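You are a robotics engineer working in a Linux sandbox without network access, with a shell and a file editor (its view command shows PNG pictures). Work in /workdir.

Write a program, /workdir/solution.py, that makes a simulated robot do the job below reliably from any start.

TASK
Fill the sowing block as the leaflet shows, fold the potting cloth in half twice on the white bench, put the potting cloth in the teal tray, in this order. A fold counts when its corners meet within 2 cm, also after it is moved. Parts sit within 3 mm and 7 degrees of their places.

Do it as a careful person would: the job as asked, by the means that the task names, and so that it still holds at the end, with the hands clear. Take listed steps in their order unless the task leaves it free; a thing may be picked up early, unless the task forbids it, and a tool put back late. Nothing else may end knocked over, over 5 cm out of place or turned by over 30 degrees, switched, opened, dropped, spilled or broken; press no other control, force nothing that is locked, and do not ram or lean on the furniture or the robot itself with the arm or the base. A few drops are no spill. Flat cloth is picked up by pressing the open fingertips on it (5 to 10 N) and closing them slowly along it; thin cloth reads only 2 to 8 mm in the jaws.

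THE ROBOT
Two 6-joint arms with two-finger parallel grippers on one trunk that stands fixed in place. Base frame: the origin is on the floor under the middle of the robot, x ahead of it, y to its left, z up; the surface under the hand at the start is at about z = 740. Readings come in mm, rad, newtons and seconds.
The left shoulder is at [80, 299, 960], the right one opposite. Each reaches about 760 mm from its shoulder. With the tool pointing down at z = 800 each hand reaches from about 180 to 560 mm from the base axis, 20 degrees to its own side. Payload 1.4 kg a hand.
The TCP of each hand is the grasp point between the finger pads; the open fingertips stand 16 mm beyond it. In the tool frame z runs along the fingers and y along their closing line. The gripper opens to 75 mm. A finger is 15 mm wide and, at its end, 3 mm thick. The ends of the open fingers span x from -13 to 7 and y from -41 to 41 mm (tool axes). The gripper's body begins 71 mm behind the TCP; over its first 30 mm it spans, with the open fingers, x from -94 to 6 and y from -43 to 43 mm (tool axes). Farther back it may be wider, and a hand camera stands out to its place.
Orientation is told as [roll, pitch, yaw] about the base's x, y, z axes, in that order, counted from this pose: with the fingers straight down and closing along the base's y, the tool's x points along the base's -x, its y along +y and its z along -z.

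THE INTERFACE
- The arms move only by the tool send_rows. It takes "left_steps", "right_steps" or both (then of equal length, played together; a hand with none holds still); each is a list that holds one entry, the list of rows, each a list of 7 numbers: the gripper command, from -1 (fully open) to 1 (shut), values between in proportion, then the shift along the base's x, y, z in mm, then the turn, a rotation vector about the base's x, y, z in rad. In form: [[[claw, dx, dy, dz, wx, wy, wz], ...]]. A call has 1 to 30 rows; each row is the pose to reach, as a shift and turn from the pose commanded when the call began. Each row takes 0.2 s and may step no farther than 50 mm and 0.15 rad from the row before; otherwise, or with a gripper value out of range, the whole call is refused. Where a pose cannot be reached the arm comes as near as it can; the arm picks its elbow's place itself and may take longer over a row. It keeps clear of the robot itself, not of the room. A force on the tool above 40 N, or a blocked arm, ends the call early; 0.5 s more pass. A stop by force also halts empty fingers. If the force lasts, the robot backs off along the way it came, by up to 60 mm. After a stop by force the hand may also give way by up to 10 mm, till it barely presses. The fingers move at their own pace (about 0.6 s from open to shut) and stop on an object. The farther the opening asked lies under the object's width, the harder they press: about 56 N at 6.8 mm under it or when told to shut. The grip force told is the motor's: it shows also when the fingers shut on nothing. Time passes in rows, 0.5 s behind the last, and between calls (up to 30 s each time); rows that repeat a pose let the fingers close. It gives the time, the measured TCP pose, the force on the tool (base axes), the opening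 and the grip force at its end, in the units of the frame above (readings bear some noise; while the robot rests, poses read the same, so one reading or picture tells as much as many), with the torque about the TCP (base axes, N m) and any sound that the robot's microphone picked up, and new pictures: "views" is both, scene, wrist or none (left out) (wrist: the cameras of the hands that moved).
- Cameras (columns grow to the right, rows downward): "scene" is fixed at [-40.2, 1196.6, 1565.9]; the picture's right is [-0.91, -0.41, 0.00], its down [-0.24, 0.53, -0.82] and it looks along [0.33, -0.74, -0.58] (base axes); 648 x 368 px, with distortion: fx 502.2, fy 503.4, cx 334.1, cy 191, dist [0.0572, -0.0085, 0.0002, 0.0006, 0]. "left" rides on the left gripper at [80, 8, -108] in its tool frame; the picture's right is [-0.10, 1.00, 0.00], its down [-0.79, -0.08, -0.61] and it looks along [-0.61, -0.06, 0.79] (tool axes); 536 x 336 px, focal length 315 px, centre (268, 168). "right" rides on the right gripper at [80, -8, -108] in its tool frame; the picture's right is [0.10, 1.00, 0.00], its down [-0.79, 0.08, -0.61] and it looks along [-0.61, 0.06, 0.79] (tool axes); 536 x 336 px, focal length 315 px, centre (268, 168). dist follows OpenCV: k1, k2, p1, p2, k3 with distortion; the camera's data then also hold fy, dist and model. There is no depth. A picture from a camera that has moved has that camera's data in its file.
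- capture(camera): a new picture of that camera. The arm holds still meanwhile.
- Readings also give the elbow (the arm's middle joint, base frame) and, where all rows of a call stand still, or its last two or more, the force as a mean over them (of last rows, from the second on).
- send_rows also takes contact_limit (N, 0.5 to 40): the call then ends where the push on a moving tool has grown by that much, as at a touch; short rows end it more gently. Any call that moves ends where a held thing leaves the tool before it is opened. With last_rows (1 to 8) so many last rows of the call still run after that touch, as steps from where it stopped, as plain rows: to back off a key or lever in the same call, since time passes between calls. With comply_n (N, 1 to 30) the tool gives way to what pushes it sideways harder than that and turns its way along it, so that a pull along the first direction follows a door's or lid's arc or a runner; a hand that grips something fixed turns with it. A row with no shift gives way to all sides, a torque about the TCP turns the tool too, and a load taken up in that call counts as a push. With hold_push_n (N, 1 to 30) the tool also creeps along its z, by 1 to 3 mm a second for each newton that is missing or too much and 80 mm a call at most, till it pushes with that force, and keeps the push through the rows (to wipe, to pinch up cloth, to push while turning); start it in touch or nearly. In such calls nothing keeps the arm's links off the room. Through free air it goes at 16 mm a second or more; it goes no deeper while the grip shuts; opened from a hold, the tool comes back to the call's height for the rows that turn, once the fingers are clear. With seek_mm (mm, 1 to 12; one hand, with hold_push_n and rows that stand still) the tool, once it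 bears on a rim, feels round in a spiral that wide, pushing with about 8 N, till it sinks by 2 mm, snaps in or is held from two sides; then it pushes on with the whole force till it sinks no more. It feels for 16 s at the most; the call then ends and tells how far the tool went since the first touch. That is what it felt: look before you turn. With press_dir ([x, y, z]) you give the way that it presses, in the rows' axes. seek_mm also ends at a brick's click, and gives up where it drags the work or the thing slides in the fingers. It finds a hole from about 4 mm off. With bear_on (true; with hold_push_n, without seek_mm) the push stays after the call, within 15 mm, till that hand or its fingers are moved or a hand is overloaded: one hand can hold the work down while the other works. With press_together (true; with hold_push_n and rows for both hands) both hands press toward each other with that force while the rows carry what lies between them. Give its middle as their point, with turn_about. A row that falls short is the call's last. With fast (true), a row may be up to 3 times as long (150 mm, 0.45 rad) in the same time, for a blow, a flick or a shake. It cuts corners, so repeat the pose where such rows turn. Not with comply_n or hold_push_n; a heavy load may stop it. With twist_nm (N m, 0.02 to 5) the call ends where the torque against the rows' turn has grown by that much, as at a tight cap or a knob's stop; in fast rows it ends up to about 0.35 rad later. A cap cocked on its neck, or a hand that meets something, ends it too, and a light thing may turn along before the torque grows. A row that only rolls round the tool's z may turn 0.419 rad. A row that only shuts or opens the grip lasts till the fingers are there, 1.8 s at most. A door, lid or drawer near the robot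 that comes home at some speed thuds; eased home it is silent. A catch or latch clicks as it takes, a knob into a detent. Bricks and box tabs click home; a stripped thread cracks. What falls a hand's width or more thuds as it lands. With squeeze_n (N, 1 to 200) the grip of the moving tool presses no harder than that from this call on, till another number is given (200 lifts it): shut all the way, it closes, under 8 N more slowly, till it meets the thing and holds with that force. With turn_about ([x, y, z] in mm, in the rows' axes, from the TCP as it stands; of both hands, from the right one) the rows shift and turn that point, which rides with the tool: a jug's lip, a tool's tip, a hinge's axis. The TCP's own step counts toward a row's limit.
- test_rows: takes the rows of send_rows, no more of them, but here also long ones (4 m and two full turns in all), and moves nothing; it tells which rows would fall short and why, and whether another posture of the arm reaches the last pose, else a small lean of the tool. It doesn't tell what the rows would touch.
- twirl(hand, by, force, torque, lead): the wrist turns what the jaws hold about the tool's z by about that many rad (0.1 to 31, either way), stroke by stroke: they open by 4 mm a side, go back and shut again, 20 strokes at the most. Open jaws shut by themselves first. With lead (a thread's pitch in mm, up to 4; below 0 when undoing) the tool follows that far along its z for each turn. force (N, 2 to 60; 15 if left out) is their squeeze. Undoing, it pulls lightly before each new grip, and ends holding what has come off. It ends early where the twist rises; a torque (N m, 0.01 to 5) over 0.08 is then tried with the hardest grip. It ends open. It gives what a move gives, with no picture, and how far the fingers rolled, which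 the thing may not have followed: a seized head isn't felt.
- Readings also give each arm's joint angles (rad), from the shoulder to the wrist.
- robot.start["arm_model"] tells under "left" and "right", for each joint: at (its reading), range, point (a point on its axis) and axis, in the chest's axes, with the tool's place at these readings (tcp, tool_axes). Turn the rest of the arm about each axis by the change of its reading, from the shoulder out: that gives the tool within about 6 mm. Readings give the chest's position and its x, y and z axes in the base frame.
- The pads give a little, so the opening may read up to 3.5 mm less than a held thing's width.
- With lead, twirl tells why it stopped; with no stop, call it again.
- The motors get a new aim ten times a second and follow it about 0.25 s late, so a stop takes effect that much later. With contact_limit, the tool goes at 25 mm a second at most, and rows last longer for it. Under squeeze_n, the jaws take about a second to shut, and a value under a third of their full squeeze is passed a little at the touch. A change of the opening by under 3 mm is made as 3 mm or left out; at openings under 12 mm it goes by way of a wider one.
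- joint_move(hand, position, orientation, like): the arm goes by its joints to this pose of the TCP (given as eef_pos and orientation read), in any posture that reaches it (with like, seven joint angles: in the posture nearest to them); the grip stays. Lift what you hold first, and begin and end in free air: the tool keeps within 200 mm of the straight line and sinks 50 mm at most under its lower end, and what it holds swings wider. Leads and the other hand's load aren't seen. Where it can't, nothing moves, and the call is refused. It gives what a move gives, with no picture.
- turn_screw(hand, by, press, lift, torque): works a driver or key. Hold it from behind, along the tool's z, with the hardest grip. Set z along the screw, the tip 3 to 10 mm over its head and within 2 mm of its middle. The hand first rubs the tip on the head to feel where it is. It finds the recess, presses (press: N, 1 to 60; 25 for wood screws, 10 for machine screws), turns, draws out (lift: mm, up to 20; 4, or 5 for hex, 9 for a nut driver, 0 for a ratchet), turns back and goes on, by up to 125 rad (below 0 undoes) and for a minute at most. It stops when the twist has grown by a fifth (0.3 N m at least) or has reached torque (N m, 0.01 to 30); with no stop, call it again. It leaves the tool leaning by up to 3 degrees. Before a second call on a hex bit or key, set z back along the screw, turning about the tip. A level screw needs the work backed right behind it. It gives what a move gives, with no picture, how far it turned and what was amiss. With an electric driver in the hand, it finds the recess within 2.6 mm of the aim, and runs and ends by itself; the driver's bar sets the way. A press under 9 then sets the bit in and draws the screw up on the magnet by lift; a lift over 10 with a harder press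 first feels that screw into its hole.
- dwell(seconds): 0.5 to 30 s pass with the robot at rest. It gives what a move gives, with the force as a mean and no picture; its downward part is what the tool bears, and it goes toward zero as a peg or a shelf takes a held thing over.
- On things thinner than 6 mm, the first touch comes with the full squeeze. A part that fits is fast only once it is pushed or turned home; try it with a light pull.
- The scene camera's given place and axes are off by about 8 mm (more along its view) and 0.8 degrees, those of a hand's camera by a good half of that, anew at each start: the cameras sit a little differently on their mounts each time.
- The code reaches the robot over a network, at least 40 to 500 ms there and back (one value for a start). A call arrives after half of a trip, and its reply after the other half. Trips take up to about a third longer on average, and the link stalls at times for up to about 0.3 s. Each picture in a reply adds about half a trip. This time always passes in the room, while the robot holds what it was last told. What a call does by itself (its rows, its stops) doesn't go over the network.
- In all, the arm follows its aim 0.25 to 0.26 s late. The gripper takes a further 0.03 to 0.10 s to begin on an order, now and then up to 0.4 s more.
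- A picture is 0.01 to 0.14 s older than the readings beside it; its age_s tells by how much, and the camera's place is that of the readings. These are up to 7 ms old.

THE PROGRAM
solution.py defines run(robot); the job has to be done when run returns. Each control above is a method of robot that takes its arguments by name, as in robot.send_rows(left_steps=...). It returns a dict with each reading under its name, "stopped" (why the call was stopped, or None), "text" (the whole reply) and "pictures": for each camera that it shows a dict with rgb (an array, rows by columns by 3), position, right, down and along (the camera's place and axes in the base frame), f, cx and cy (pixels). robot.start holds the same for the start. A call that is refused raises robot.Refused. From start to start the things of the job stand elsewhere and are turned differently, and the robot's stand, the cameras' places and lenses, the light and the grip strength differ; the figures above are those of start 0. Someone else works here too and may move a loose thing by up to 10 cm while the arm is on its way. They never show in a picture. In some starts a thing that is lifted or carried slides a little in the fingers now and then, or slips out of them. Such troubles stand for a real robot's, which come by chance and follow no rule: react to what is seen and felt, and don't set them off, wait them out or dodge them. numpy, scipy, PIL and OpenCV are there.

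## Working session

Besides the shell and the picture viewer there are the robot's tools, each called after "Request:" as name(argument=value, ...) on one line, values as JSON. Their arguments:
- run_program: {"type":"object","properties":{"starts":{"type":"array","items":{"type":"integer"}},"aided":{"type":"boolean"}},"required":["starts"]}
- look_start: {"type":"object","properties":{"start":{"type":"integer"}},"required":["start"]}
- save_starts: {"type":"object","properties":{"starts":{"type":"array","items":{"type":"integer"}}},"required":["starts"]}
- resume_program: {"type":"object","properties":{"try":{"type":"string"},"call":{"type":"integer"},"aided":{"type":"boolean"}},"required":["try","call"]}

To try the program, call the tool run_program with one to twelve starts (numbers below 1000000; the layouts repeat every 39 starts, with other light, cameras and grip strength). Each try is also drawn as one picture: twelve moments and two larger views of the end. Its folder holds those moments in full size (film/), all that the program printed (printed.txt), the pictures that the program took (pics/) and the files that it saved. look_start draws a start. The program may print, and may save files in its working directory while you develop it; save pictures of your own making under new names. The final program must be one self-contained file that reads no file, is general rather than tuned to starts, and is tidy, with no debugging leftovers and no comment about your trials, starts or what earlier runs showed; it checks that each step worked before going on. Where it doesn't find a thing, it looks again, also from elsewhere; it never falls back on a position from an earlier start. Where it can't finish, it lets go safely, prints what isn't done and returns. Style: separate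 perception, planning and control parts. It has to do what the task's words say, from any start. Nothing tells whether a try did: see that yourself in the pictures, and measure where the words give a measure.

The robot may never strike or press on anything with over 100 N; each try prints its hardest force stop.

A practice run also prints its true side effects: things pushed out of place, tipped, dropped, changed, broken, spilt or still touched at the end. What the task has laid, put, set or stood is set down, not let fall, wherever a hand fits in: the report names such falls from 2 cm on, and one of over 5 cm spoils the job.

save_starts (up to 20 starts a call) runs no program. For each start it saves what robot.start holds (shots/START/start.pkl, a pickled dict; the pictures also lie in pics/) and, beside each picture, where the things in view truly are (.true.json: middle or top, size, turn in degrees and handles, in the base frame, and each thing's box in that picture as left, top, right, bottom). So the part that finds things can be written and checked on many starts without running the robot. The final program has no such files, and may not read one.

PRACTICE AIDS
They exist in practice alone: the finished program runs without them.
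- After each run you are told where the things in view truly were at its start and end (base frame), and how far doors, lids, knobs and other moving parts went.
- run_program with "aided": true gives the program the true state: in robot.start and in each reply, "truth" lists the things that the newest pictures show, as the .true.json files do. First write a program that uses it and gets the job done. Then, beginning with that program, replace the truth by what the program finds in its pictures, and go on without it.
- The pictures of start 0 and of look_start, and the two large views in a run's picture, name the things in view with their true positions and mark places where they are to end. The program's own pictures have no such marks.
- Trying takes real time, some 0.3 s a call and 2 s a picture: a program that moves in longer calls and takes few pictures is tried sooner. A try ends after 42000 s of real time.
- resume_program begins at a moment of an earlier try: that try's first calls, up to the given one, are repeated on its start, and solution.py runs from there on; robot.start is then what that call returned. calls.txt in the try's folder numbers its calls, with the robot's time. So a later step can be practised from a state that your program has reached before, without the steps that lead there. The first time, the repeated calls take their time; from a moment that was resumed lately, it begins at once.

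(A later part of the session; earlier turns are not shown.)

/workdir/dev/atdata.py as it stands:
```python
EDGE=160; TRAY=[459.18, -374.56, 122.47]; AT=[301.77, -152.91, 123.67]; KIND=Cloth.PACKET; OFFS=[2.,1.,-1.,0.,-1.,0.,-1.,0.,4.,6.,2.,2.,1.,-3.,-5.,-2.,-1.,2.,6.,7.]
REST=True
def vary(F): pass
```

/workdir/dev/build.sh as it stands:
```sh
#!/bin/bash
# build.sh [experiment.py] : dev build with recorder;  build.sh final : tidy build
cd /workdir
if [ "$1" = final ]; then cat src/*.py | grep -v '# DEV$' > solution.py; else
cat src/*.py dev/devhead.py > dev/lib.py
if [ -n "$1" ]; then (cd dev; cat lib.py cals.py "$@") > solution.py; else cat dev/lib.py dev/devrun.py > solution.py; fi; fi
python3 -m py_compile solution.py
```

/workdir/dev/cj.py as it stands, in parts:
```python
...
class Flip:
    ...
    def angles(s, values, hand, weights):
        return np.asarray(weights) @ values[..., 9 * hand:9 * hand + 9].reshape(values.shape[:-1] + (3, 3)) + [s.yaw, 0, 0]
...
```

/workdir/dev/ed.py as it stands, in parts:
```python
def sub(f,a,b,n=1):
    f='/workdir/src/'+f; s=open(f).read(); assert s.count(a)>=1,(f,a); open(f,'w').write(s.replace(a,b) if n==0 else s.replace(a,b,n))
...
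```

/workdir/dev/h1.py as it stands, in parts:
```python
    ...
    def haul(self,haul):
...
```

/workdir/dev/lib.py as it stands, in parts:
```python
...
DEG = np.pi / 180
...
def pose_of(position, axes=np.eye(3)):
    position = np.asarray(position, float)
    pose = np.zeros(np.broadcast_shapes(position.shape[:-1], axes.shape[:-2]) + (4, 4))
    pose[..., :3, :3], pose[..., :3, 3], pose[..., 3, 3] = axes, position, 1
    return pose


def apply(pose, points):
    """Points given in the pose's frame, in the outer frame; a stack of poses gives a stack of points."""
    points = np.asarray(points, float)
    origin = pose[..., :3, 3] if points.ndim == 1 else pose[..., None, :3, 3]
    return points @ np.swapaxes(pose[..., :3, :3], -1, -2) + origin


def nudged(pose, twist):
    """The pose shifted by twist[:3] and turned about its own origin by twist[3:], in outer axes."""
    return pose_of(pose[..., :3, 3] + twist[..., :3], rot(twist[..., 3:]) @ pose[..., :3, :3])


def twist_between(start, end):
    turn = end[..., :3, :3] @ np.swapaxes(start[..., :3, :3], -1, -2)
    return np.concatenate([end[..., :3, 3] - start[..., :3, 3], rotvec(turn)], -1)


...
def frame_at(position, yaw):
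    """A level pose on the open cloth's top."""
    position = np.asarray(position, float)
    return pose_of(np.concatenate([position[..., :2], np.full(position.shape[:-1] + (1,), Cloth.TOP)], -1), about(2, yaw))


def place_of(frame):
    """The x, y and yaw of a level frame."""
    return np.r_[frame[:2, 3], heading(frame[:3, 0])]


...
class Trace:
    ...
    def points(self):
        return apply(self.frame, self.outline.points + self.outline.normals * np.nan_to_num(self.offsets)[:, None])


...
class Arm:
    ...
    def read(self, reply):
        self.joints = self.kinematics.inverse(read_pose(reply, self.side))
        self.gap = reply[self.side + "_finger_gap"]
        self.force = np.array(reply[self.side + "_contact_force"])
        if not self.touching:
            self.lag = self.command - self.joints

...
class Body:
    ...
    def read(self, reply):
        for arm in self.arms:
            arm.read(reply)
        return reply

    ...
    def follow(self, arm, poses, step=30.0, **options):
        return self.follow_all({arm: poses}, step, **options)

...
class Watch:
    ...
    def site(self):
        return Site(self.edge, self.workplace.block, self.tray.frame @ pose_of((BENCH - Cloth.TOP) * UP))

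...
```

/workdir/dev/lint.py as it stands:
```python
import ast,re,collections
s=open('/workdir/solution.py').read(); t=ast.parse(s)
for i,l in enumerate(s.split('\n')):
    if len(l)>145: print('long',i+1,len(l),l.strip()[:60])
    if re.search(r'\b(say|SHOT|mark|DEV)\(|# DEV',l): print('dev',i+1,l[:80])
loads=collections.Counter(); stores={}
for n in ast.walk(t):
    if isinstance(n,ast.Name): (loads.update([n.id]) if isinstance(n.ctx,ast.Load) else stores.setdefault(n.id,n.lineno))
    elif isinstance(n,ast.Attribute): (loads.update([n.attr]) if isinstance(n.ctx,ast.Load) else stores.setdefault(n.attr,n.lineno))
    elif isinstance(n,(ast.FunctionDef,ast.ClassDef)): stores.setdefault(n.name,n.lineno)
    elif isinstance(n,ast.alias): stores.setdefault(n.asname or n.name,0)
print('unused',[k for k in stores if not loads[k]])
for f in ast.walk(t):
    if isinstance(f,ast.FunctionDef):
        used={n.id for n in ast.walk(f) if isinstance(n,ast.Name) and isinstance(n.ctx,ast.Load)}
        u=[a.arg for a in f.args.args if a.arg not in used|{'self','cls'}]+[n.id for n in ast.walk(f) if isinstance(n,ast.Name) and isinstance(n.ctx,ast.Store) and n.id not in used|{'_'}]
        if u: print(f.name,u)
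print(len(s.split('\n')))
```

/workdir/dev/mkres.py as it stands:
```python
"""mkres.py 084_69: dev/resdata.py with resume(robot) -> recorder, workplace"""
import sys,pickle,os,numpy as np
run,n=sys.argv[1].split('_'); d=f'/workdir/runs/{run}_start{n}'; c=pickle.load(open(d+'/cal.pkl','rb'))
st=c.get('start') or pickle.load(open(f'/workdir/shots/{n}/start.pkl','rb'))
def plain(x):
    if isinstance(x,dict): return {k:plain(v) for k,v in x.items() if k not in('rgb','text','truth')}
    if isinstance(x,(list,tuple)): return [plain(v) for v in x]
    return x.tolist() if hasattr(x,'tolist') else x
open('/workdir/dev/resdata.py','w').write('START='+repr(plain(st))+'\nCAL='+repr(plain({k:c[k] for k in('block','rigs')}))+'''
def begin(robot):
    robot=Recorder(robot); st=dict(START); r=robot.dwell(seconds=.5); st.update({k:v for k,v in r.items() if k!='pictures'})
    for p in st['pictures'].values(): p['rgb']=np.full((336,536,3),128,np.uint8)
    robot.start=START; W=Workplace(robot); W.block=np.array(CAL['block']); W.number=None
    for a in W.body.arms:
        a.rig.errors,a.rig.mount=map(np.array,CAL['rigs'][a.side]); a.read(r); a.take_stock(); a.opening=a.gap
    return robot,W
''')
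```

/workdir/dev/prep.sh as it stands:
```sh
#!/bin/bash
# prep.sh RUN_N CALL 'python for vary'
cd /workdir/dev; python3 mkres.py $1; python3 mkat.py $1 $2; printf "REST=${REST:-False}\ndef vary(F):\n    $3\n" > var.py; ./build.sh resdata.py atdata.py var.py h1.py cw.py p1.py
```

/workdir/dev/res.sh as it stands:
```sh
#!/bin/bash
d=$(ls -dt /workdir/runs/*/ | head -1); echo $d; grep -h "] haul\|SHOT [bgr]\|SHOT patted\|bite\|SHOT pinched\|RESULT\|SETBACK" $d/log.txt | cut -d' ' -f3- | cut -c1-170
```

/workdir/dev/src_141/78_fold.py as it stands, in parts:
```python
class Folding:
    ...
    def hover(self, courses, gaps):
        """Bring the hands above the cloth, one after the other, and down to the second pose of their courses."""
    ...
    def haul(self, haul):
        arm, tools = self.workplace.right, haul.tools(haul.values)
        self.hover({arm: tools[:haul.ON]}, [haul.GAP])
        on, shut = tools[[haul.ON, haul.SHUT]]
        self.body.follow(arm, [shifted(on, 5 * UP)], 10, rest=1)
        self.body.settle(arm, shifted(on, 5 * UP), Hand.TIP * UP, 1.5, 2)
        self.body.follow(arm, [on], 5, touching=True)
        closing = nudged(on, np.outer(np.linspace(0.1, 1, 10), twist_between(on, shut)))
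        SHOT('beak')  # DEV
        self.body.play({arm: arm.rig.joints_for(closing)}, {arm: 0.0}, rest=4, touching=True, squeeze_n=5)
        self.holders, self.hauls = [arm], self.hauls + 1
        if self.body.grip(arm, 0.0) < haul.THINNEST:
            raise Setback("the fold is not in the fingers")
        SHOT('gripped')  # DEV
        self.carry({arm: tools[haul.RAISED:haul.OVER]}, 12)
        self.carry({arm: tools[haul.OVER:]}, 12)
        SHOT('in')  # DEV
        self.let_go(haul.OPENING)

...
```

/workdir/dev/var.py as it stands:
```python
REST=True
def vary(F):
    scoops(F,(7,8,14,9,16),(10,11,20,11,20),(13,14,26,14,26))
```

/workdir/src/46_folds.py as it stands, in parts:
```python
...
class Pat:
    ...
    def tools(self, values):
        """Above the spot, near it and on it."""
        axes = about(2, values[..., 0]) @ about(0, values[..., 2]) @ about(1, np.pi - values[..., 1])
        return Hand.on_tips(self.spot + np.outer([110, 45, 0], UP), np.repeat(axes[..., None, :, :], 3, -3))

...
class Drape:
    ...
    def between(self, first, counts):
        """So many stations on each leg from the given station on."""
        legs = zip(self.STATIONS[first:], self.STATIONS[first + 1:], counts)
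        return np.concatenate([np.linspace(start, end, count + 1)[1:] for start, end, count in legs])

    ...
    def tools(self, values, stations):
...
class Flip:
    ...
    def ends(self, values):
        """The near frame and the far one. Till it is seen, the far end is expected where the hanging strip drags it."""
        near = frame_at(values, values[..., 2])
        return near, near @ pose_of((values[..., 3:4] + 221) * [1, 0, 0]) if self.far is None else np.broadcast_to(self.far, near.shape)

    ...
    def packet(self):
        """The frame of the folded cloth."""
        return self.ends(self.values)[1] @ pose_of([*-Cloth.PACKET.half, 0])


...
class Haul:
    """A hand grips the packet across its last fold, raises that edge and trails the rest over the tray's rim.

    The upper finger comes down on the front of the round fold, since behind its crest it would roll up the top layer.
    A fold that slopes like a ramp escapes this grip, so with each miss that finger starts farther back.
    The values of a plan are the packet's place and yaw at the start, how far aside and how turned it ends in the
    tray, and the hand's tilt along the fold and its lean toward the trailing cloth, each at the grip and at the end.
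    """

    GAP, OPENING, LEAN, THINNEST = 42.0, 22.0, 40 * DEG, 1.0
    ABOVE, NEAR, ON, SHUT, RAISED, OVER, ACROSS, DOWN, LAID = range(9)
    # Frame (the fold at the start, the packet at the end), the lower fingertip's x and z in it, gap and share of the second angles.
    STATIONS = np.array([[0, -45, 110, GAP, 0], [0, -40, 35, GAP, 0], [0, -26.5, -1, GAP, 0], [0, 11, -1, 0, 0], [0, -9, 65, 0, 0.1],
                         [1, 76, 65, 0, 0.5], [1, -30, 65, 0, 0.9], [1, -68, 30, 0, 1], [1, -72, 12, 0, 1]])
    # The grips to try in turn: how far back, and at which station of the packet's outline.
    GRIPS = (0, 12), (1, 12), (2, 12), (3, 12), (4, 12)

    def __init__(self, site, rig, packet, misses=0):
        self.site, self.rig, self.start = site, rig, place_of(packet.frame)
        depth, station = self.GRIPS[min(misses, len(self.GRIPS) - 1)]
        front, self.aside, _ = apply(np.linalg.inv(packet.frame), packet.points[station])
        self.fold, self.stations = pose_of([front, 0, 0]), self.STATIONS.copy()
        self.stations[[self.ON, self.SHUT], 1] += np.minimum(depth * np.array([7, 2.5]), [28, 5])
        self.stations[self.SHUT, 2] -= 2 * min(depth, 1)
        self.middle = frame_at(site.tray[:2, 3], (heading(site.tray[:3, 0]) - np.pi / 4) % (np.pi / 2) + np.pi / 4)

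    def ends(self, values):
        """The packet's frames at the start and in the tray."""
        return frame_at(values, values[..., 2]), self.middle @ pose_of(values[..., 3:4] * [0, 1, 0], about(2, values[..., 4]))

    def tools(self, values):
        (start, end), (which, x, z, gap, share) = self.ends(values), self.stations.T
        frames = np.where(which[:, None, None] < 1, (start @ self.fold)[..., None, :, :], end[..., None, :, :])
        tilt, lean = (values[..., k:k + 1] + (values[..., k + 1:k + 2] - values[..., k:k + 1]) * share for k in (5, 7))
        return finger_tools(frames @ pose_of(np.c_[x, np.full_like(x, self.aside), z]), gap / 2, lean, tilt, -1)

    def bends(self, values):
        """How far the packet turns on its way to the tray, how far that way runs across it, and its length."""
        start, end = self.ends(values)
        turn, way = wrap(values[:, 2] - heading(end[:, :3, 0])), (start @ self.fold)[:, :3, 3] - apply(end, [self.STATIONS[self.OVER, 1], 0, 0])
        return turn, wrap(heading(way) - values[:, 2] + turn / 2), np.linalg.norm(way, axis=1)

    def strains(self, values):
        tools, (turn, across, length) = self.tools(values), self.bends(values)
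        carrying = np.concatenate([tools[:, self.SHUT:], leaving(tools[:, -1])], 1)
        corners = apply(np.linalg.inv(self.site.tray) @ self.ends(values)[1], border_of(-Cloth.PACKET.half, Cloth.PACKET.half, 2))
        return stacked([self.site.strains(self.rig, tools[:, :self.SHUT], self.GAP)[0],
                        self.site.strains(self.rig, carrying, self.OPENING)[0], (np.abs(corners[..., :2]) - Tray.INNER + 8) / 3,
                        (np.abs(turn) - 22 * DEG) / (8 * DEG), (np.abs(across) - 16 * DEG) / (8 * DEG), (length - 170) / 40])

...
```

```bash
cd /workdir/dev; cp -r ../src src_148; cat > /tmp/e.py <<'EOF'
from ed import sub, between
f='/workdir/src/46_folds.py'
s=open(f).read()
a=s.index('    The upper finger comes down on the front of the round fold'); b=s.index('        self.middle = frame_at(site.tray')
s=s[:a]+'''    The upper finger comes down on the front of the round fold, since behind its crest it would roll up the top layer.
    A fold that slopes like a ramp escapes this grip; then the lower finger goes under it and scoops it up into the jaws.
    The values of a plan are the packet's place and yaw at the start, how far aside and how turned it ends in the
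    tray, and the hand's tilt along the fold and its lean toward the trailing cloth, each at the grip and at the end.
    """

    OPENING, LEAN, THINNEST = 22.0, 40 * DEG, 1.0
    ABOVE, NEAR, ON, UNDER, SCOOPED, SHUT, RAISED, OVER, ACROSS, DOWN, LAID = range(11)
    # The grips to try in turn: the gap, the lower fingertip's x on landing, under the fold and when shut, and its z scooped and shut.
    GRIPS = [(42, -26.5, -26.5, 11, -1, -1), (42, -19.5, -19.5, 13.5, -1, -3), (50, -14, 7.5, 9, 14, 16), (50, -14, 10.5, 11, 20, 20),
             (50, -14, 13.5, 14, 26, 26), (42, -12.5, -12.5, 16, -1, -3), (42, -5.5, -5.5, 16, -1, -3), (42, 1.5, 1.5, 16, -1, -3)]

    def __init__(self, site, rig, packet, misses=0):
        self.site, self.rig, self.start = site, rig, place_of(packet.frame)
        self.fold = pose_of(apply(np.linalg.inv(packet.frame), packet.points[12]) * [1, 0, 0])
        self.gap, on, under, shut, scooped_z, shut_z = self.GRIPS[min(misses, len(self.GRIPS) - 1)]
        # Frame (the fold at the start, the packet at the end), the lower fingertip's x and z in it, shares of gap and second angles.
        self.stations = np.array([[0, -45, 110, 1, 0], [0, -40, 35, 1, 0], [0, on, -1, 1, 0], [0, under, -1, 1, 0],
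                                  [0, under, scooped_z, 1, 0], [0, shut, shut_z, 0, 0], [0, -9, 65, 0, 0.1],
                                  [1, 76, 65, 0, 0.5], [1, -30, 65, 0, 0.9], [1, -68, 30, 0, 1], [1, -72, 12, 0, 1]])
'''+s[b:]
open(f,'w').write(s)
sub(f,"(which, x, z, gap, share) = self.ends(values), self.stations.T\n        frames = np.where(which[:, None, None] < 1","(which, x, z, opened, share) = self.ends(values), self.stations.T\n        frames = np.where(which[:, None, None] < 1")
sub(f,"pose_of(np.c_[x, np.full_like(x, self.aside), z]), gap / 2, lean, tilt, -1)","pose_of(np.c_[x, 0 * x, z]), opened * self.gap / 2, lean, tilt, -1)")
sub(f,"tools[:, :self.SHUT], self.GAP)[0]","tools[:, [self.ABOVE, self.NEAR, self.UNDER]], self.gap)[0]")
f='/workdir/src/78_fold.py'
sub(f,'''        self.hover({arm: tools[:haul.ON]}, [haul.GAP])
        on, shut = tools[[haul.ON, haul.SHUT]]
''','''        self.hover({arm: tools[:haul.ON]}, [haul.gap])
        on, under, scooped, shut = tools[haul.ON:haul.RAISED]
''')
sub(f,'''        self.body.follow(arm, [on], 5, touching=True)
        closing = nudged(on, np.outer(np.linspace(0.1, 1, 10), twist_between(on, shut)))
''','''        self.body.follow(arm, [on, under], 4, touching=True)
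        self.body.follow(arm, [scooped], 4, touching=True, rest=1)
        closing = nudged(scooped, np.outer(np.linspace(0.1, 1, 10), twist_between(scooped, shut)))
''')
EOF
cat ed.py; PYTHONPATH=.:$PYTHONPATH python3 /tmp/e.py; grep -n "GAP" ../src/78_fold.py; echo "" > h1.py.new; cp h1.py h1_old.py; echo "" > h1.py; REST=True ./prep.sh 120_338 669 'pass'; cat p1.py
```

```text
def sub(f,a,b,n=1):
    f='/workdir/src/'+f; s=open(f).read(); assert s.count(a)>=1,(f,a); open(f,'w').write(s.replace(a,b) if n==0 else s.replace(a,b,n))
def between(f,a,b,new):
    """replace from the start of a up to (not including) b; b None = end"""
    f='/workdir/src/'+f; s=open(f).read(); i=s.index(a); j=len(s) if b is None else s.index(b,i+1); open(f,'w').write(s[:i]+new+s[j:])
102:        self.hover(courses(drape.STATIONS[:2]), [drape.GAP] * 2)
185:        self.hover({arm: tools[:haul.ON]}, [haul.GAP])
206:            self.hover({arm: tools}, [pat.GAP])
def run(robot):
    F=setup(robot); T=F.robot.T; F.workplace.places={}; L,R=F.arms; B=F.body
    F.watch.edge=EDGE; F.watch.tray=Trace(Tray.OUTER,frame_at(TRAY,TRAY[2]*DEG),np.zeros(20))
    F.cloth=Trace(KIND,frame_at(AT,AT[2]*DEG),np.array(OFFS)); vary(F)
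    try:
        if KIND is Cloth.STRIP: F.fold_again()
        if REST: F.put_away()
    except Exception: say('RESULT FAILED',traceback.format_exc()[-300:]); SHOT('end')Traceback (most recent call last):
  File "/tmp/e.py", line 27, in <module>
    sub(f,"(which, x, z, gap, share) = self.ends(values), self.stations.T\n        frames = np.where(which[:, None, None] < 1","(which, x, z, opened, share) = self.ends(values), self.stations.T\n        frames = np.where(which[:, None, None] < 1")
    ~~~^^^^^^^^^^^^^^^^^^^^^^^^^^^^^^^^^^^^^^^^^^^^^^^^^^^^^^^^^^^^^^^^^^^^^^^^^^^^^^^^^^^^^^^^^^^^^^^^^^^^^^^^^^^^^^^^^^^^^^^^^^^^^^^^^^^^^^^^^^^^^^^^^^^^^^^^^^^^^^^^^^^^^^^^^^^^^^^^^^^^^^^^^^^^^^^^^^^^^^^^^^^^^^^^^^^^^^^^^^^^^^^^^^^^^^^^^^^^^^^^
  File "/workdir/dev/ed.py", line 2, in sub
    f='/workdir/src/'+f; s=open(f).read(); assert s.count(a)>=1,(f,a); open(f,'w').write(s.replace(a,b) if n==0 else s.replace(a,b,n))
                           ~~~~^^^
FileNotFoundError: [Errno 2] No such file or directory: '/workdir/src//workdir/src/46_folds.py'
```

```bash
cd /workdir/dev; cp src_148/46_folds.py ../src/; sed -i "s#^sub(f,#sub(f.split('/')[-1],#; s#\[on, under\], 4, touching=True)#[on, under], 4, touching=True, rest=1)#" /tmp/e.py; PYTHONPATH=.:$PYTHONPATH python3 /tmp/e.py; grep -n "GAP" ../src/78_fold.py; grep -n "self.GAP\|STATIONS" ../src/46_folds.py | tail -5; sed -i 's/apply(end, \[self.STATIONS\[self.OVER, 1\], 0, 0\])/apply(end, [self.stations[self.OVER, 1], 0, 0])/' ../src/46_folds.py; REST=True ./prep.sh 120_338 669 'pass'; sed -n '/^class Haul/,$p' ../src/46_folds.py | head -50
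```

```text
102:        self.hover(courses(drape.STATIONS[:2]), [drape.GAP] * 2)
207:            self.hover({arm: tools}, [pat.GAP])
128:        legs = zip(self.STATIONS[first:], self.STATIONS[first + 1:], counts)
147:        stations = np.r_[self.STATIONS[:1], self.between(0, (1, 1, 2, 5, 1, 1, 1, 2, 1))]
150:            strains, joints = self.site.strains(rig, np.concatenate([tools, leaving(tools[:, -1])], 1), self.GAP)
155:        swept = apply(frames[:, -1], border_of([-10, -width], [self.STATIONS[4, 1] + 15, width], 9))
476:        turn, way = wrap(values[:, 2] - heading(end[:, :3, 0])), (start @ self.fold)[:, :3, 3] - apply(end, [self.STATIONS[self.OVER, 1], 0, 0])
class Haul:
    """A hand grips the packet across its last fold, raises that edge and trails the rest over the tray's rim.

    The upper finger comes down on the front of the round fold, since behind its crest it would roll up the top layer.
    A fold that slopes like a ramp escapes this grip; then the lower finger goes under it and scoops it up into the jaws.
    The values of a plan are the packet's place and yaw at the start, how far aside and how turned it ends in the
    tray, and the hand's tilt along the fold and its lean toward the trailing cloth, each at the grip and at the end.
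    """

    OPENING, LEAN, THINNEST = 22.0, 40 * DEG, 1.0
    ABOVE, NEAR, ON, UNDER, SCOOPED, SHUT, RAISED, OVER, ACROSS, DOWN, LAID = range(11)
    # The grips to try in turn: the gap, the lower fingertip's x on landing, under the fold and when shut, and its z scooped and shut.
    GRIPS = [(42, -26.5, -26.5, 11, -1, -1), (42, -19.5, -19.5, 13.5, -1, -3), (50, -14, 7.5, 9, 14, 16), (50, -14, 10.5, 11, 20, 20),
             (50, -14, 13.5, 14, 26, 26), (42, -12.5, -12.5, 16, -1, -3), (42, -5.5, -5.5, 16, -1, -3), (42, 1.5, 1.5, 16, -1, -3)]

    def __init__(self, site, rig, packet, misses=0):
        self.site, self.rig, self.start = site, rig, place_of(packet.frame)
        self.fold = pose_of(apply(np.linalg.inv(packet.frame), packet.points[12]) * [1, 0, 0])
        self.gap, on, under, shut, scooped_z, shut_z = self.GRIPS[min(misses, len(self.GRIPS) - 1)]
        # Frame (the fold at the start, the packet at the end), the lower fingertip's x and z in it, shares of gap and second angles.
        self.stations = np.array([[0, -45, 110, 1, 0], [0, -40, 35, 1, 0], [0, on, -1, 1, 0], [0, under, -1, 1, 0],
                                  [0, under, scooped_z, 1, 0], [0, shut, shut_z, 0, 0], [0, -9, 65, 0, 0.1],
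                                  [1, 76, 65, 0, 0.5], [1, -30, 65, 0, 0.9], [1, -68, 30, 0, 1], [1, -72, 12, 0, 1]])
        self.middle = frame_at(site.tray[:2, 3], (heading(site.tray[:3, 0]) - np.pi / 4) % (np.pi / 2) + np.pi / 4)

    def ends(self, values):
        """The packet's frames at the start and in the tray."""
        return frame_at(values, values[..., 2]), self.middle @ pose_of(values[..., 3:4] * [0, 1, 0], about(2, values[..., 4]))

    def tools(self, values):
        (start, end), (which, x, z, opened, share) = self.ends(values), self.stations.T
        frames = np.where(which[:, None, None] < 1, (start @ self.fold)[..., None, :, :], end[..., None, :, :])
        tilt, lean = (values[..., k:k + 1] + (values[..., k + 1:k + 2] - values[..., k:k + 1]) * share for k in (5, 7))
        return finger_tools(frames @ pose_of(np.c_[x, 0 * x, z]), opened * self.gap / 2, lean, tilt, -1)

    def bends(self, values):
        """How far the packet turns on its way to the tray, how far that way runs across it, and its length."""
        start, end = self.ends(values)
        turn, way = wrap(values[:, 2] - heading(end[:, :3, 0])), (start @ self.fold)[:, :3, 3] - apply(end, [self.stations[self.OVER, 1], 0, 0])
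        return turn, wrap(heading(way) - values[:, 2] + turn / 2), np.linalg.norm(way, axis=1)

    def strains(self, values):
        tools, (turn, across, length) = self.tools(values), self.bends(values)
        carrying = np.concatenate([tools[:, self.SHUT:], leaving(tools[:, -1])], 1)
        corners = apply(np.linalg.inv(self.site.tray) @ self.ends(values)[1], border_of(-Cloth.PACKET.half, Cloth.PACKET.half, 2))
        return stacked([self.site.strains(self.rig, tools[:, [self.ABOVE, self.NEAR, self.UNDER]], self.gap)[0],
                        self.site.strains(self.rig, carrying, self.OPENING)[0], (np.abs(corners[..., :2]) - Tray.INNER + 8) / 3,
                        (np.abs(turn) - 22 * DEG) / (8 * DEG), (np.abs(across) - 16 * DEG) / (8 * DEG), (length - 170) / 40])

    def solve(self, free, more):
```

Request:
resume_program(try="120_start338", call=669, aided=true)

```text
start 338: the program ran to its end; ended at 1304 s after 160 calls; force stops 0; side effects: none; picture: runs/149_start338/film.png
truly, at the start (base frame, mm): sowing block middle [670.0, 392.0, 754.0], turned -77.0 degrees; red seed tube middle [422.0, 353.0, 769.0], turned 99.0 degrees; yellow seed tube middle [535.0, 335.0, 769.0], turned -48.0 degrees; blue seed tube middle [477.0, 586.0, 769.0], turned 129.0 degrees; green seed tube middle [358.0, 495.0, 769.0], turned -179.0 degrees; purple seed tube middle [336.0, 143.0, 769.0], turned -19.0 degrees; soil tamper middle [442.0, 436.0, 775.0], turned -124.0 degrees; dust blower middle [525.0, 467.0, 782.0], turned -64.0 degrees; leaf brush middle [401.0, 277.0, 781.0], turned 61.0 degrees; dropper bottle middle [413.0, 550.0, 780.0], turned 178.0 degrees; seedling dibber middle [473.0, 296.0, 784.0], turned -129.0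 degrees; potting cloth middle [560.0, 10.0, 741.0], its own corners [[373.0, 165.0, 742.0], [396.0, -158.0, 741.0], [739.0, -139.0, 741.0], [715.0, 184.0, 741.0]], 100% lying open; white bench top [648.0, 50.0, 740.0], turned -90.0 degrees; teal tray top [475.0, -295.0, 744.0], turned -91.0 degrees; teal tray middle [475.0, -295.0, 752.0], turned -91.0 degrees
truly, at the end (base frame, mm): sowing block middle [670.0, 392.0, 754.0], turned -77.0 degrees; red seed tube middle [678.0, 498.0, 779.0], turned 99.0 degrees; yellow seed tube middle [689.0, 448.0, 779.0], turned -9.0 degrees; blue seed tube middle [698.0, 398.0, 779.0], turned 123.0 degrees; green seed tube middle [711.0, 349.0, 779.0], turned 153.0 degrees; purple seed tube middle [722.0, 298.0, 779.0], turned 30.0 degrees; soil tamper middle [619.0, 485.0, 785.0], turned -115.0 degrees; dust blower middle [630.0, 435.0, 792.0], turned -70.0 degrees; leaf brush middle [640.0, 385.0, 791.0], turned 83.0 degrees; dropper bottle middle [652.0, 336.0, 790.0], turned 146.0 degrees; seedling dibber middle [663.0, 286.0, 794.0], turned -130.0 degrees; potting cloth middle [466.0, -26.0, 745.0], its own corners [[387.0, 46.0, 753.0], [386.0, 50.0, 741.0], [384.0, 51.0, 743.0], [394.0, 51.0, 753.0]], 26% lying open; white bench top [648.0, 50.0, 740.0], turned -90.0 degrees; teal tray top [475.0, -295.0, 744.0], turned -91.0 degrees; teal tray middle [475.0, -295.0, 752.0], turned -91.0 degrees
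```

```bash
cd /workdir/dev; ./res.sh; grep -n "self.fold" src_136/46_folds.py | head -2
```

```text
/workdir/runs/149_start338/
haul 1.0 [468, -31, 93, 0, 0, 5, 4, 38, 21]
SHOT beak 19 387,42,13 385,46,1 383,47,3 394,47,13 top 28 g 30.4 41.9
SETBACK the fold is not in the fingers
haul 0.8 [467, -31, 91, 0, 1, 8, 6, 39, 21]
SHOT beak 56 387,43,13 385,47,1 384,48,3 394,48,13 top 28 g 30.4 41.9
SETBACK the fold is not in the fingers
haul 0.8 [466, -28, 90, 1, 1, 2, 3, 40, 20]
SHOT beak 93 387,46,13 386,50,1 384,51,3 394,51,13 top 28 g 30.4 49.8
SETBACK the fold is not in the fingers
haul 0.8 [466, -28, 90, 1, 1, 2, 3, 40, 20]
SHOT beak 132 387,46,13 386,50,1 384,51,3 394,51,13 top 28 g 30.4 50.1
SETBACK the fold is not in the fingers
RESULT FAILED ", line 1898, in play
454:        self.fold = pose_of([apply(np.linalg.inv(packet.frame), packet.points[12])[0], 0, 0])
466:        frames = np.where(which[:, None, None] < 1, (start @ self.fold)[..., None, :, :], end[..., None, :, :])
```

```bash
cd /workdir/dev; tail -22 ../runs/149_start338/log.txt | cut -c1-220; tail -5 ../runs/149_start338/calls.txt | cut -c1-250; sed -n 75,125p ../src/60_control.py
```

```text
[89 1202s]    settle [ 0.26 -0.17  0.06] [ 0.22  0.08 -0.1 ]
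[95 1207s] SHOT beak 93 387,46,13 386,50,1 384,51,3 394,51,13 top 28 g 30.4 49.8
[97 1211s] SETBACK the fold is not in the fingers
[99 1212s] SHOT setback 99 387,46,13 386,50,1 384,51,3 394,51,13 top 28 g 30.4 0.0
[112 1234s]   search potting cloth (array([466.15, -28.37,  90.06]), np.float64(1.0), np.float64(3.1))
[122 1248s]   search teal tray (array([ 472.69, -297.12,   89.75]), np.float64(1.0), np.float64(3.4))
[122 1248s] haul 0.8 [466, -28, 90, 1, 1, 2, 3, 40, 20]
[126 1255s]   unmoved 1 22
[127 1257s]    settle [-0.69  0.41  2.04] [ 0.21 -0.03  0.09]
[128 1258s]    settle [-1.19  0.61  1.23] [0.21 0.09 0.09]
[134 1264s] SHOT beak 132 387,46,13 386,50,1 384,51,3 394,51,13 top 28 g 30.4 50.1
[136 1268s] SETBACK the fold is not in the fingers
[138 1270s] SHOT setback 138 387,46,13 386,50,1 384,51,3 394,51,13 top 28 g 30.4 0.0
[151 1291s]   search potting cloth (array([466.33, -28.04,  90.04]), np.float64(1.0), np.float64(3.2))
[158 1303s] RESULT FAILED ", line 1898, in play
    reply = self.robot.send_rows(views="none", **steps, **options)
  File "solution.py", line 2843, in call
    if _CLOCK[1]>LIMIT[0]: LIMIT[0]=1e9; raise TimeoutError('dev limit')
                                         ^^^^^^^^^^^^^^^^^^^^^^^^^^^^^^^
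TimeoutError: dev limit

[160 1304s] SHOT end 160 387,46,13 386,50,1 384,51,3 394,51,13 top 28 g 30.4 0.0
825 1299.0 s dwell
826 1299.0 s capture
827 1302.9 s send_rows
828 1304.0 s dwell
829 1304.0 s capture
        for arm in self.arms:
            arm.read(reply)
        return reply

    @staticmethod
    def in_rows(ways):
        """The ways at one length, with joint values put in where a step is too long for a row."""
        count = max(len(way) for way in ways.values())
        full = np.array([np.r_[[arm.wanted], way, np.repeat(way[-1:], count - len(way), 0)] for arm, way in ways.items()])
        poses = np.array([arm.kinematics.forward(way + arm.lag) for arm, way in zip(ways, full)])
        steps = twist_between(poses[:, :-1].reshape(-1, 4, 4), poses[:, 1:].reshape(-1, 4, 4)).reshape(len(ways), count, 2, 3)
        parts = (np.linalg.norm(steps, axis=3) / [44, 0.135]).max((0, 2)).astype(int) + 1
        full = np.concatenate([np.linspace(full[:, k], full[:, k + 1], part + 1)[1:] for k, part in enumerate(parts)])
        ways = {arm: full[:, k] for k, arm in enumerate(ways)}
        return (ways, count) if len(full) == count else Body.in_rows(ways)

    def play(self, ways, gaps=None, rest=0, touching=False, **options):
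        """Lead arms through wanted joint values while their fingers go evenly to new gaps.

        Tells whether all rows ran. In free air the lag is measured anew at the end.
        """
        ways, count = self.in_rows(ways)
        tracks = {}
        for arm, way in ways.items():
            way = np.r_[way, np.repeat(way[-1:], rest, 0)]
            ahead = way[np.minimum(np.arange(len(way)) + 1, len(way) - 1)] - np.r_[[arm.wanted], way[:-1]]
            lags = []
            for step in ahead:
                drift = np.where(np.abs(step) > 0.0004, np.sign(step), arm.drift)
                arm.lag, arm.drift = arm.lag + arm.FRICTION * (drift - arm.drift), drift
                lags.append(arm.lag)
            gap = (gaps or {}).get(arm, arm.opening)
            tracks[arm] = way + lags, np.interp(np.arange(1, len(way) + 1), [0, count], [arm.opening, gap])
        for first in range(0, count + rest, 30):
            part = {arm: (commands[first:first + 30], widths[first:first + 30]) for arm, (commands, widths) in tracks.items()}
            steps = {arm.side + "_steps": [arm.rows(*part[arm])] for arm in part}
            reply = self.robot.send_rows(views="none", **steps, **options)
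            for arm, (commands, widths) in part.items():
                arm.command, arm.opening, arm.touching = commands[-1], widths[-1], touching
            self.read(reply)
            if reply["stopped"] or "out of reach" in reply["text"]:
                for arm in part:
                    arm.take_stock()
                return False
        return True

    def allows(self, arm, poses):
        """Whether the robot finds these tool poses within its reach and clear of itself."""
        rows = arm.rows(arm.rig.joints_for(poses), [arm.opening] * len(poses))
        return "short" not in self.robot.test_rows(**{arm.side + "_steps": [rows]})["text"]
```

```bash
cd /workdir/dev; cat u16.py | head -30; grep -n "LIMIT" devhead.py p1.py cw.py | head; grep -h "RESULT" ../runs/14[5-8]_*/log.txt | cut -c1-200
```

```text
"""u16.py RUN_N call ... : the last wrist picture(s) at or before calls"""
from common import *; import sys
ims=[]
for a in sys.argv[1:]:
    run,*ns=a.split(':'); L=calls(run.replace('_','_start'))
    for n in map(int,ns):
        for i in range(n,0,-1):
            if L[i][0]=='capture':
                s=L[i][1]['camera']; ims.append(label(cv2.resize(np.ascontiguousarray(L[i][2]['pictures'][s]['rgb']),(536,336)),f'{run} {i}')); break
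save('a.png',grid(ims,3))
devhead.py:2:_TXT=open('log.txt','w'); _CLOCK=[0,0]; LIMIT=[1300]
devhead.py:13:            if _CLOCK[1]>LIMIT[0]: LIMIT[0]=1e9; raise TimeoutError('dev limit')
[11 1089s] RESULT (0, 11, 8, 0) tip 11 0 10 soft 0.0 g 0.0 c1 80 80 | -4 -2 12 | 1 -9 12 | 1 2 2 top 28
[20 1102s] RESULT (0, 11, 13, 0) tip 11 -1 15 soft 0.8 g 0.8 c1 80 80 | -4 -2 12 | 1 -9 12 | 1 2 2 top 26
[29 1114s] RESULT (4, 15, 9, 0) tip 15 0 13 soft 0.0 g 0.0 c1 81 80 | -5 -2 12 | 0 -9 12 | 0 2 2 top 26
[38 1126s] RESULT (4, 15, 14, 0) tip 15 -1 17 soft 0.4 g 0.4 c1 81 80 | -5 -2 13 | 0 -9 12 | 0 2 2 top 25
[12 1128s] RESULT (0, 11, 8, 0) tip 12 -1 12 soft 2.0 g 1.4 c1 79 77 | -4 6 15 | -1 -1 15 | 2 2 2 top 40
[27 1158s] RESULT end g 0.0 c1 73 81 | 1 6 17 | 3 -1 15 | 5 2 2 top 46
[7 1082s] RESULT before 1.1 5 5 38 21 g 50.1 c1 80 80 | -4 -2 12 | 1 -9 12 | 1 2 2 top 28
[15 1095s] RESULT (7, 8, 14, 9, 16) tips 5 -4 5, 7 -1 15, 9 1 16 soft 0.0 g 0.0 c1 80 80 | -4 -2 12 | 1 -9 12 | 1 2 2 top 27
[25 1112s] RESULT (10, 11, 20, 11, 20) tips 3 -3 6, 11 0 19, 6 0 16 soft 13.7 g 9.8 c1 79 79 | -5 -3 13 | 0 -9 12 | 0 2 2 top 36
[34 1129s] RESULT end g 0.0 c1 80 74 | -7 -3 15 | -2 -12 12 | 3 0 2 top 28
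[7 1119s] RESULT before 0.7 22 22 40 16 g 49.8 c1 78 78 | -5 6 15 | 0 -2 15 | 2 2 2 top 39
[14 1131s] RESULT (7, 8, 14, 9, 16) tips 4 -2 4, 7 0 18, 8 -2 20 soft 2.2 g 2.2 c1 77 77 | -7 2 15 | -1 -3 15 | 2 2 2 top 42
[23 1148s] RESULT end g 0.0 c1 70 87 | -5 5 15 | 1 -3 15 | 6 1 2 top 43
```

```bash
cd /workdir/dev; PYTHONPATH=.:$PYTHONPATH python3 u16.py 149_338:21:58:95:99:134:138
```

```text
(no output)
```

View /workdir/view/a.png

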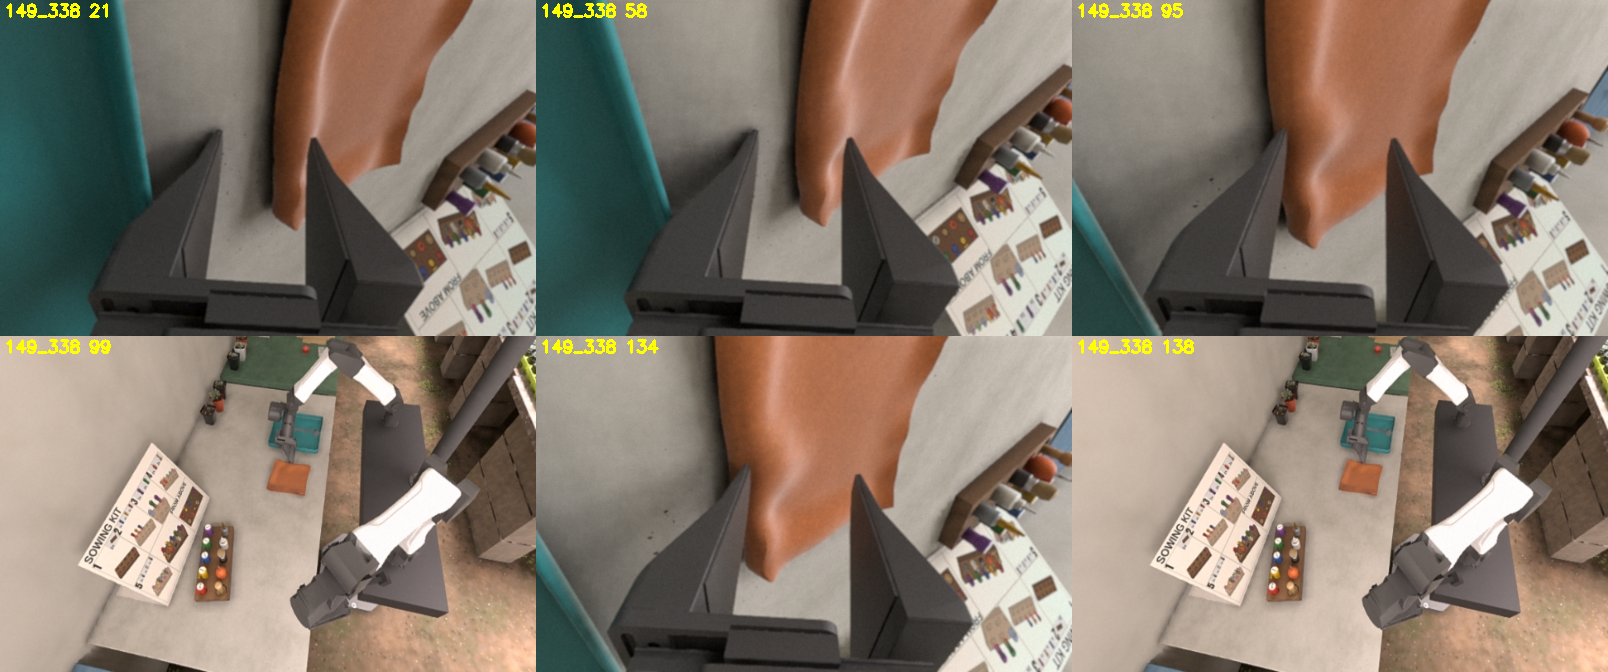

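```bash
cd /workdir/dev; REST=True ./prep.sh 120_338 669 'LIMIT[0]=1600; Haul.GRIPS=[(50,-14,15,15,14,16),(50,-14,21,21,18,20),(50,-14,27,27,22,24)]'
```

```text
(no output)
```

Request:
resume_program(try="120_start338", call=669, aided=true)

```text
start 338: the program ran to its end; ended at 1168 s after 67 calls; force stops 0; side effects: none; picture: runs/150_start338/film.png
truly, at the start (base frame, mm): sowing block middle [670.0, 392.0, 754.0], turned -77.0 degrees; red seed tube middle [422.0, 353.0, 769.0], turned 99.0 degrees; yellow seed tube middle [535.0, 335.0, 769.0], turned -48.0 degrees; blue seed tube middle [477.0, 586.0, 769.0], turned 129.0 degrees; green seed tube middle [358.0, 495.0, 769.0], turned -179.0 degrees; purple seed tube middle [336.0, 143.0, 769.0], turned -19.0 degrees; soil tamper middle [442.0, 436.0, 775.0], turned -124.0 degrees; dust blower middle [525.0, 467.0, 782.0], turned -64.0 degrees; leaf brush middle [401.0, 277.0, 781.0], turned 61.0 degrees; dropper bottle middle [413.0, 550.0, 780.0], turned 178.0 degrees; seedling dibber middle [473.0, 296.0, 784.0], turned -129.0 degrees; potting cloth middle [560.0, 10.0, 741.0], its own corners [[373.0, 165.0, 742.0], [396.0, -158.0, 741.0], [739.0, -139.0, 741.0], [715.0, 184.0, 741.0]], 100% lying open; white bench top [648.0, 50.0, 740.0], turned -90.0 degrees; teal tray top [475.0, -295.0, 744.0], turned -91.0 degrees; teal tray middle [475.0, -295.0, 752.0], turned -91.0 degrees
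truly, at the end (base frame, mm): sowing block middle [670.0, 392.0, 754.0], turned -77.0 degrees; red seed tube middle [678.0, 498.0, 779.0], turned 99.0 degrees; yellow seed tube middle [689.0, 448.0, 779.0], turned -9.0 degrees; blue seed tube middle [698.0, 398.0, 779.0], turned 123.0 degrees; green seed tube middle [711.0, 349.0, 779.0], turned 153.0 degrees; purple seed tube middle [722.0, 298.0, 779.0], turned 30.0 degrees; soil tamper middle [619.0, 485.0, 785.0], turned -115.0 degrees; dust blower middle [630.0, 435.0, 792.0], turned -70.0 degrees; leaf brush middle [640.0, 385.0, 791.0], turned 83.0 degrees; dropper bottle middle [652.0, 336.0, 790.0], turned 146.0 degrees; seedling dibber middle [663.0, 286.0, 794.0], turned -130.0 degrees; potting cloth middle [478.0, -300.0, 749.0], its own corners [[404.0, -223.0, 757.0], [405.0, -216.0, 745.0], [404.0, -215.0, 747.0], [413.0, -218.0, 757.0]], 26% lying open; white bench top [648.0, 50.0, 740.0], turned -90.0 degrees; teal tray top [475.0, -295.0, 744.0], turned -91.0 degrees; teal tray middle [475.0, -295.0, 752.0], turned -91.0 degrees
```

```bash
cd /workdir/dev; ./res.sh; REST=True ./prep.sh 141_429 593 'LIMIT[0]=1600; Haul.GRIPS=[(50,-14,15,15,14,16),(50,-14,21,21,18,20),(50,-14,27,27,22,24)]'
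```

```text
/workdir/runs/150_start338/
haul 0.8 [468, -31, 93, 0, 0, 2, 3, 40, 20]
SHOT beak 19 387,42,13 385,46,1 383,47,3 394,47,13 top 31 g 30.4 50.1
SHOT gripped 25 388,41,13 385,45,1 383,46,3 394,46,13 top 36 g 30.4 10.1
RESULT P tray 17 at 478 -302 85 | 71,80 78,80 80,81 77,72
SHOT patted 67 404,-223,17 405,-216,5 404,-215,7 413,-218,17 top 29 g 30.4 6.0
```

Request:
resume_program(try="141_start429", call=593, aided=true)

```text
start 429: the program ran to its end; ended at 1211 s after 66 calls; force stops 0; side effects: none; picture: runs/151_start429/film.png
truly, at the start (base frame, mm): sowing block middle [530.0, 283.0, 754.0], turned -99.0 degrees; red seed tube middle [191.0, 462.0, 769.0], turned -167.0 degrees; yellow seed tube middle [397.0, 317.0, 769.0], turned -154.0 degrees; blue seed tube middle [355.0, 449.0, 769.0], turned -170.0 degrees; green seed tube middle [283.0, 448.0, 769.0], turned 57.0 degrees; purple seed tube middle [215.0, 168.0, 769.0], turned -139.0 degrees; soil tamper middle [362.0, 390.0, 775.0], turned -76.0 degrees; dust blower middle [307.0, 318.0, 782.0], turned -17.0 degrees; leaf brush middle [243.0, 263.0, 781.0], turned 118.0 degrees; dropper bottle middle [183.0, 348.0, 780.0], turned -24.0 degrees; seedling dibber middle [330.0, 560.0, 784.0], turned -169.0 degrees; potting cloth middle [420.0, -24.0, 741.0], its own corners [[226.0, 123.0, 742.0], [262.0, -198.0, 741.0], [603.0, -166.0, 741.0], [563.0, 148.0, 756.0]], 100% lying open; white bench top [498.0, 0.0, 740.0], turned -90.0 degrees; sowing leaflet middle [726.0, 281.0, 873.0], turned -92.0 degrees
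truly, at the end (base frame, mm): sowing block middle [530.0, 283.0, 754.0], turned -99.0 degrees; red seed tube middle [576.0, 379.0, 779.0], turned -99.0 degrees; yellow seed tube middle [569.0, 330.0, 779.0], turned -104.0 degrees; blue seed tube middle [561.0, 278.0, 779.0], turned 131.0 degrees; soil tamper middle [515.0, 389.0, 785.0], turned -72.0 degrees; dust blower middle [509.0, 338.0, 792.0], turned -26.0 degrees; leaf brush middle [501.0, 289.0, 791.0], turned -101.0 degrees; potting cloth middle [466.0, -381.0, 749.0], its own corners [[359.0, -360.0, 760.0], [358.0, -355.0, 745.0], [355.0, -354.0, 747.0], [364.0, -353.0, 760.0]], 27% lying open; white bench top [498.0, 0.0, 740.0], turned -90.0 degrees; teal tray middle [461.0, -373.0, 752.0], turned -58.0 degrees; potted olive haworthia middle [763.0, -435.0, 787.0], turned -88.0 degrees; potted blunt-leaved haworthia middle [778.0, -340.0, 778.0], turned -95.0 degrees
```

```bash
cd /workdir/dev; ./res.sh
```

```text
/workdir/runs/151_start429/
haul 0.3 [302, -153, 124, 1, 1, 10, 14, 40, 10]
SHOT beak 19 192,-138,16 194,-131,1 191,-130,3 196,-130,16 top 46 g 75.0 49.8
SHOT gripped 25 197,-139,16 195,-132,1 192,-131,3 201,-132,16 top 45 g 75.0 3.1
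RESULT P tray 17 at 466 -381 120 | 71,82 75,81 79,83 75,74
SHOT patted 66 359,-360,20 358,-355,5 355,-354,7 364,-353,20 top 40 g 75.0 6.0
```

```bash
cd /workdir/dev; cat > /tmp/e.py <<'EOF'
from ed import sub, between
between('46_folds.py','    GRIPS = [(42','\n    def __init__(self, site, rig, packet, misses=0)','''    GRIPS = [(42, -26.5, -26.5, 11, -1, -1), (42, -19.5, -19.5, 13.5, -1, -3), (50, -14, 15, 15, 14, 16), (50, -14, 21, 21, 18, 20),
             (50, -14, 27, 27, 22, 24), (42, -12.5, -12.5, 16, -1, -3), (42, -5.5, -5.5, 16, -1, -3), (42, 1.5, 1.5, 16, -1, -3)]
''')
EOF
PYTHONPATH=.:$PYTHONPATH python3 /tmp/e.py
echo "" > devrun.py; ./build.sh; rm -rf ../__pycache__; cat dry.sh; (time ./dry.sh 3) 2>&1 | tail -8 | cut -c1-200; ./build.sh final; python3 lint.py; wc ../solution.py
```

```text
#!/bin/bash
cd /workdir/dev; echo "$@" | tr ' ' '\n' | xargs -P 2 -I{} sh -c 'K=drape,flip,haul,slide,pat OMP_NUM_THREADS=1 OPENBLAS_NUM_THREADS=1 python3 fake.py {} > /tmp/fk_{}.txt 2>&1'
python3 - "$@" <<'P'
import re,sys
for i in sys.argv[1:]:
    t=open(f'/tmp/fk_{i}.txt').read()
    for w,k in (('drape','D'),('flip','F')): t=re.sub(w+r' ([\d.]+) \[([^,]*),([^,]*),([^,]*),[^\]]*\]',k+r'\1(\2\3\4)',t)
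    t=re.sub(r'haul (\d\d+\.\d|[3-9]\.\d) \[[^\]]*\] \|','',t); t=re.sub(r'flip inf False \||CLOSE [\d ]* (10|9) \|','',t)
    t=re.sub(r'slide (\d) ([\d.]+) \[[^\]]*\] \[[^\]]*\]',r's\1:\2',t)
    print(re.sub(r' +',' ',t.strip().replace(',',''))[-300:])
P
3 [ 581. -505. -109.] D0.6(309 -49 1) |s1:0.1 |F0.4(340 47 -14) |s1:0.1 |haul 2.0 [604 -249 59 8 13 24 33 37 14] |s1:0.1 |haul 1.0 [648 -243 70 3 2 22 29 39 17] |226

real	0m28.598s
user	0m24.886s
sys	0m2.867s
unused ['__init__', '_', 'SCOOPED', 'ACROSS']
2787
  2786  17537 146887 ../solution.py
```

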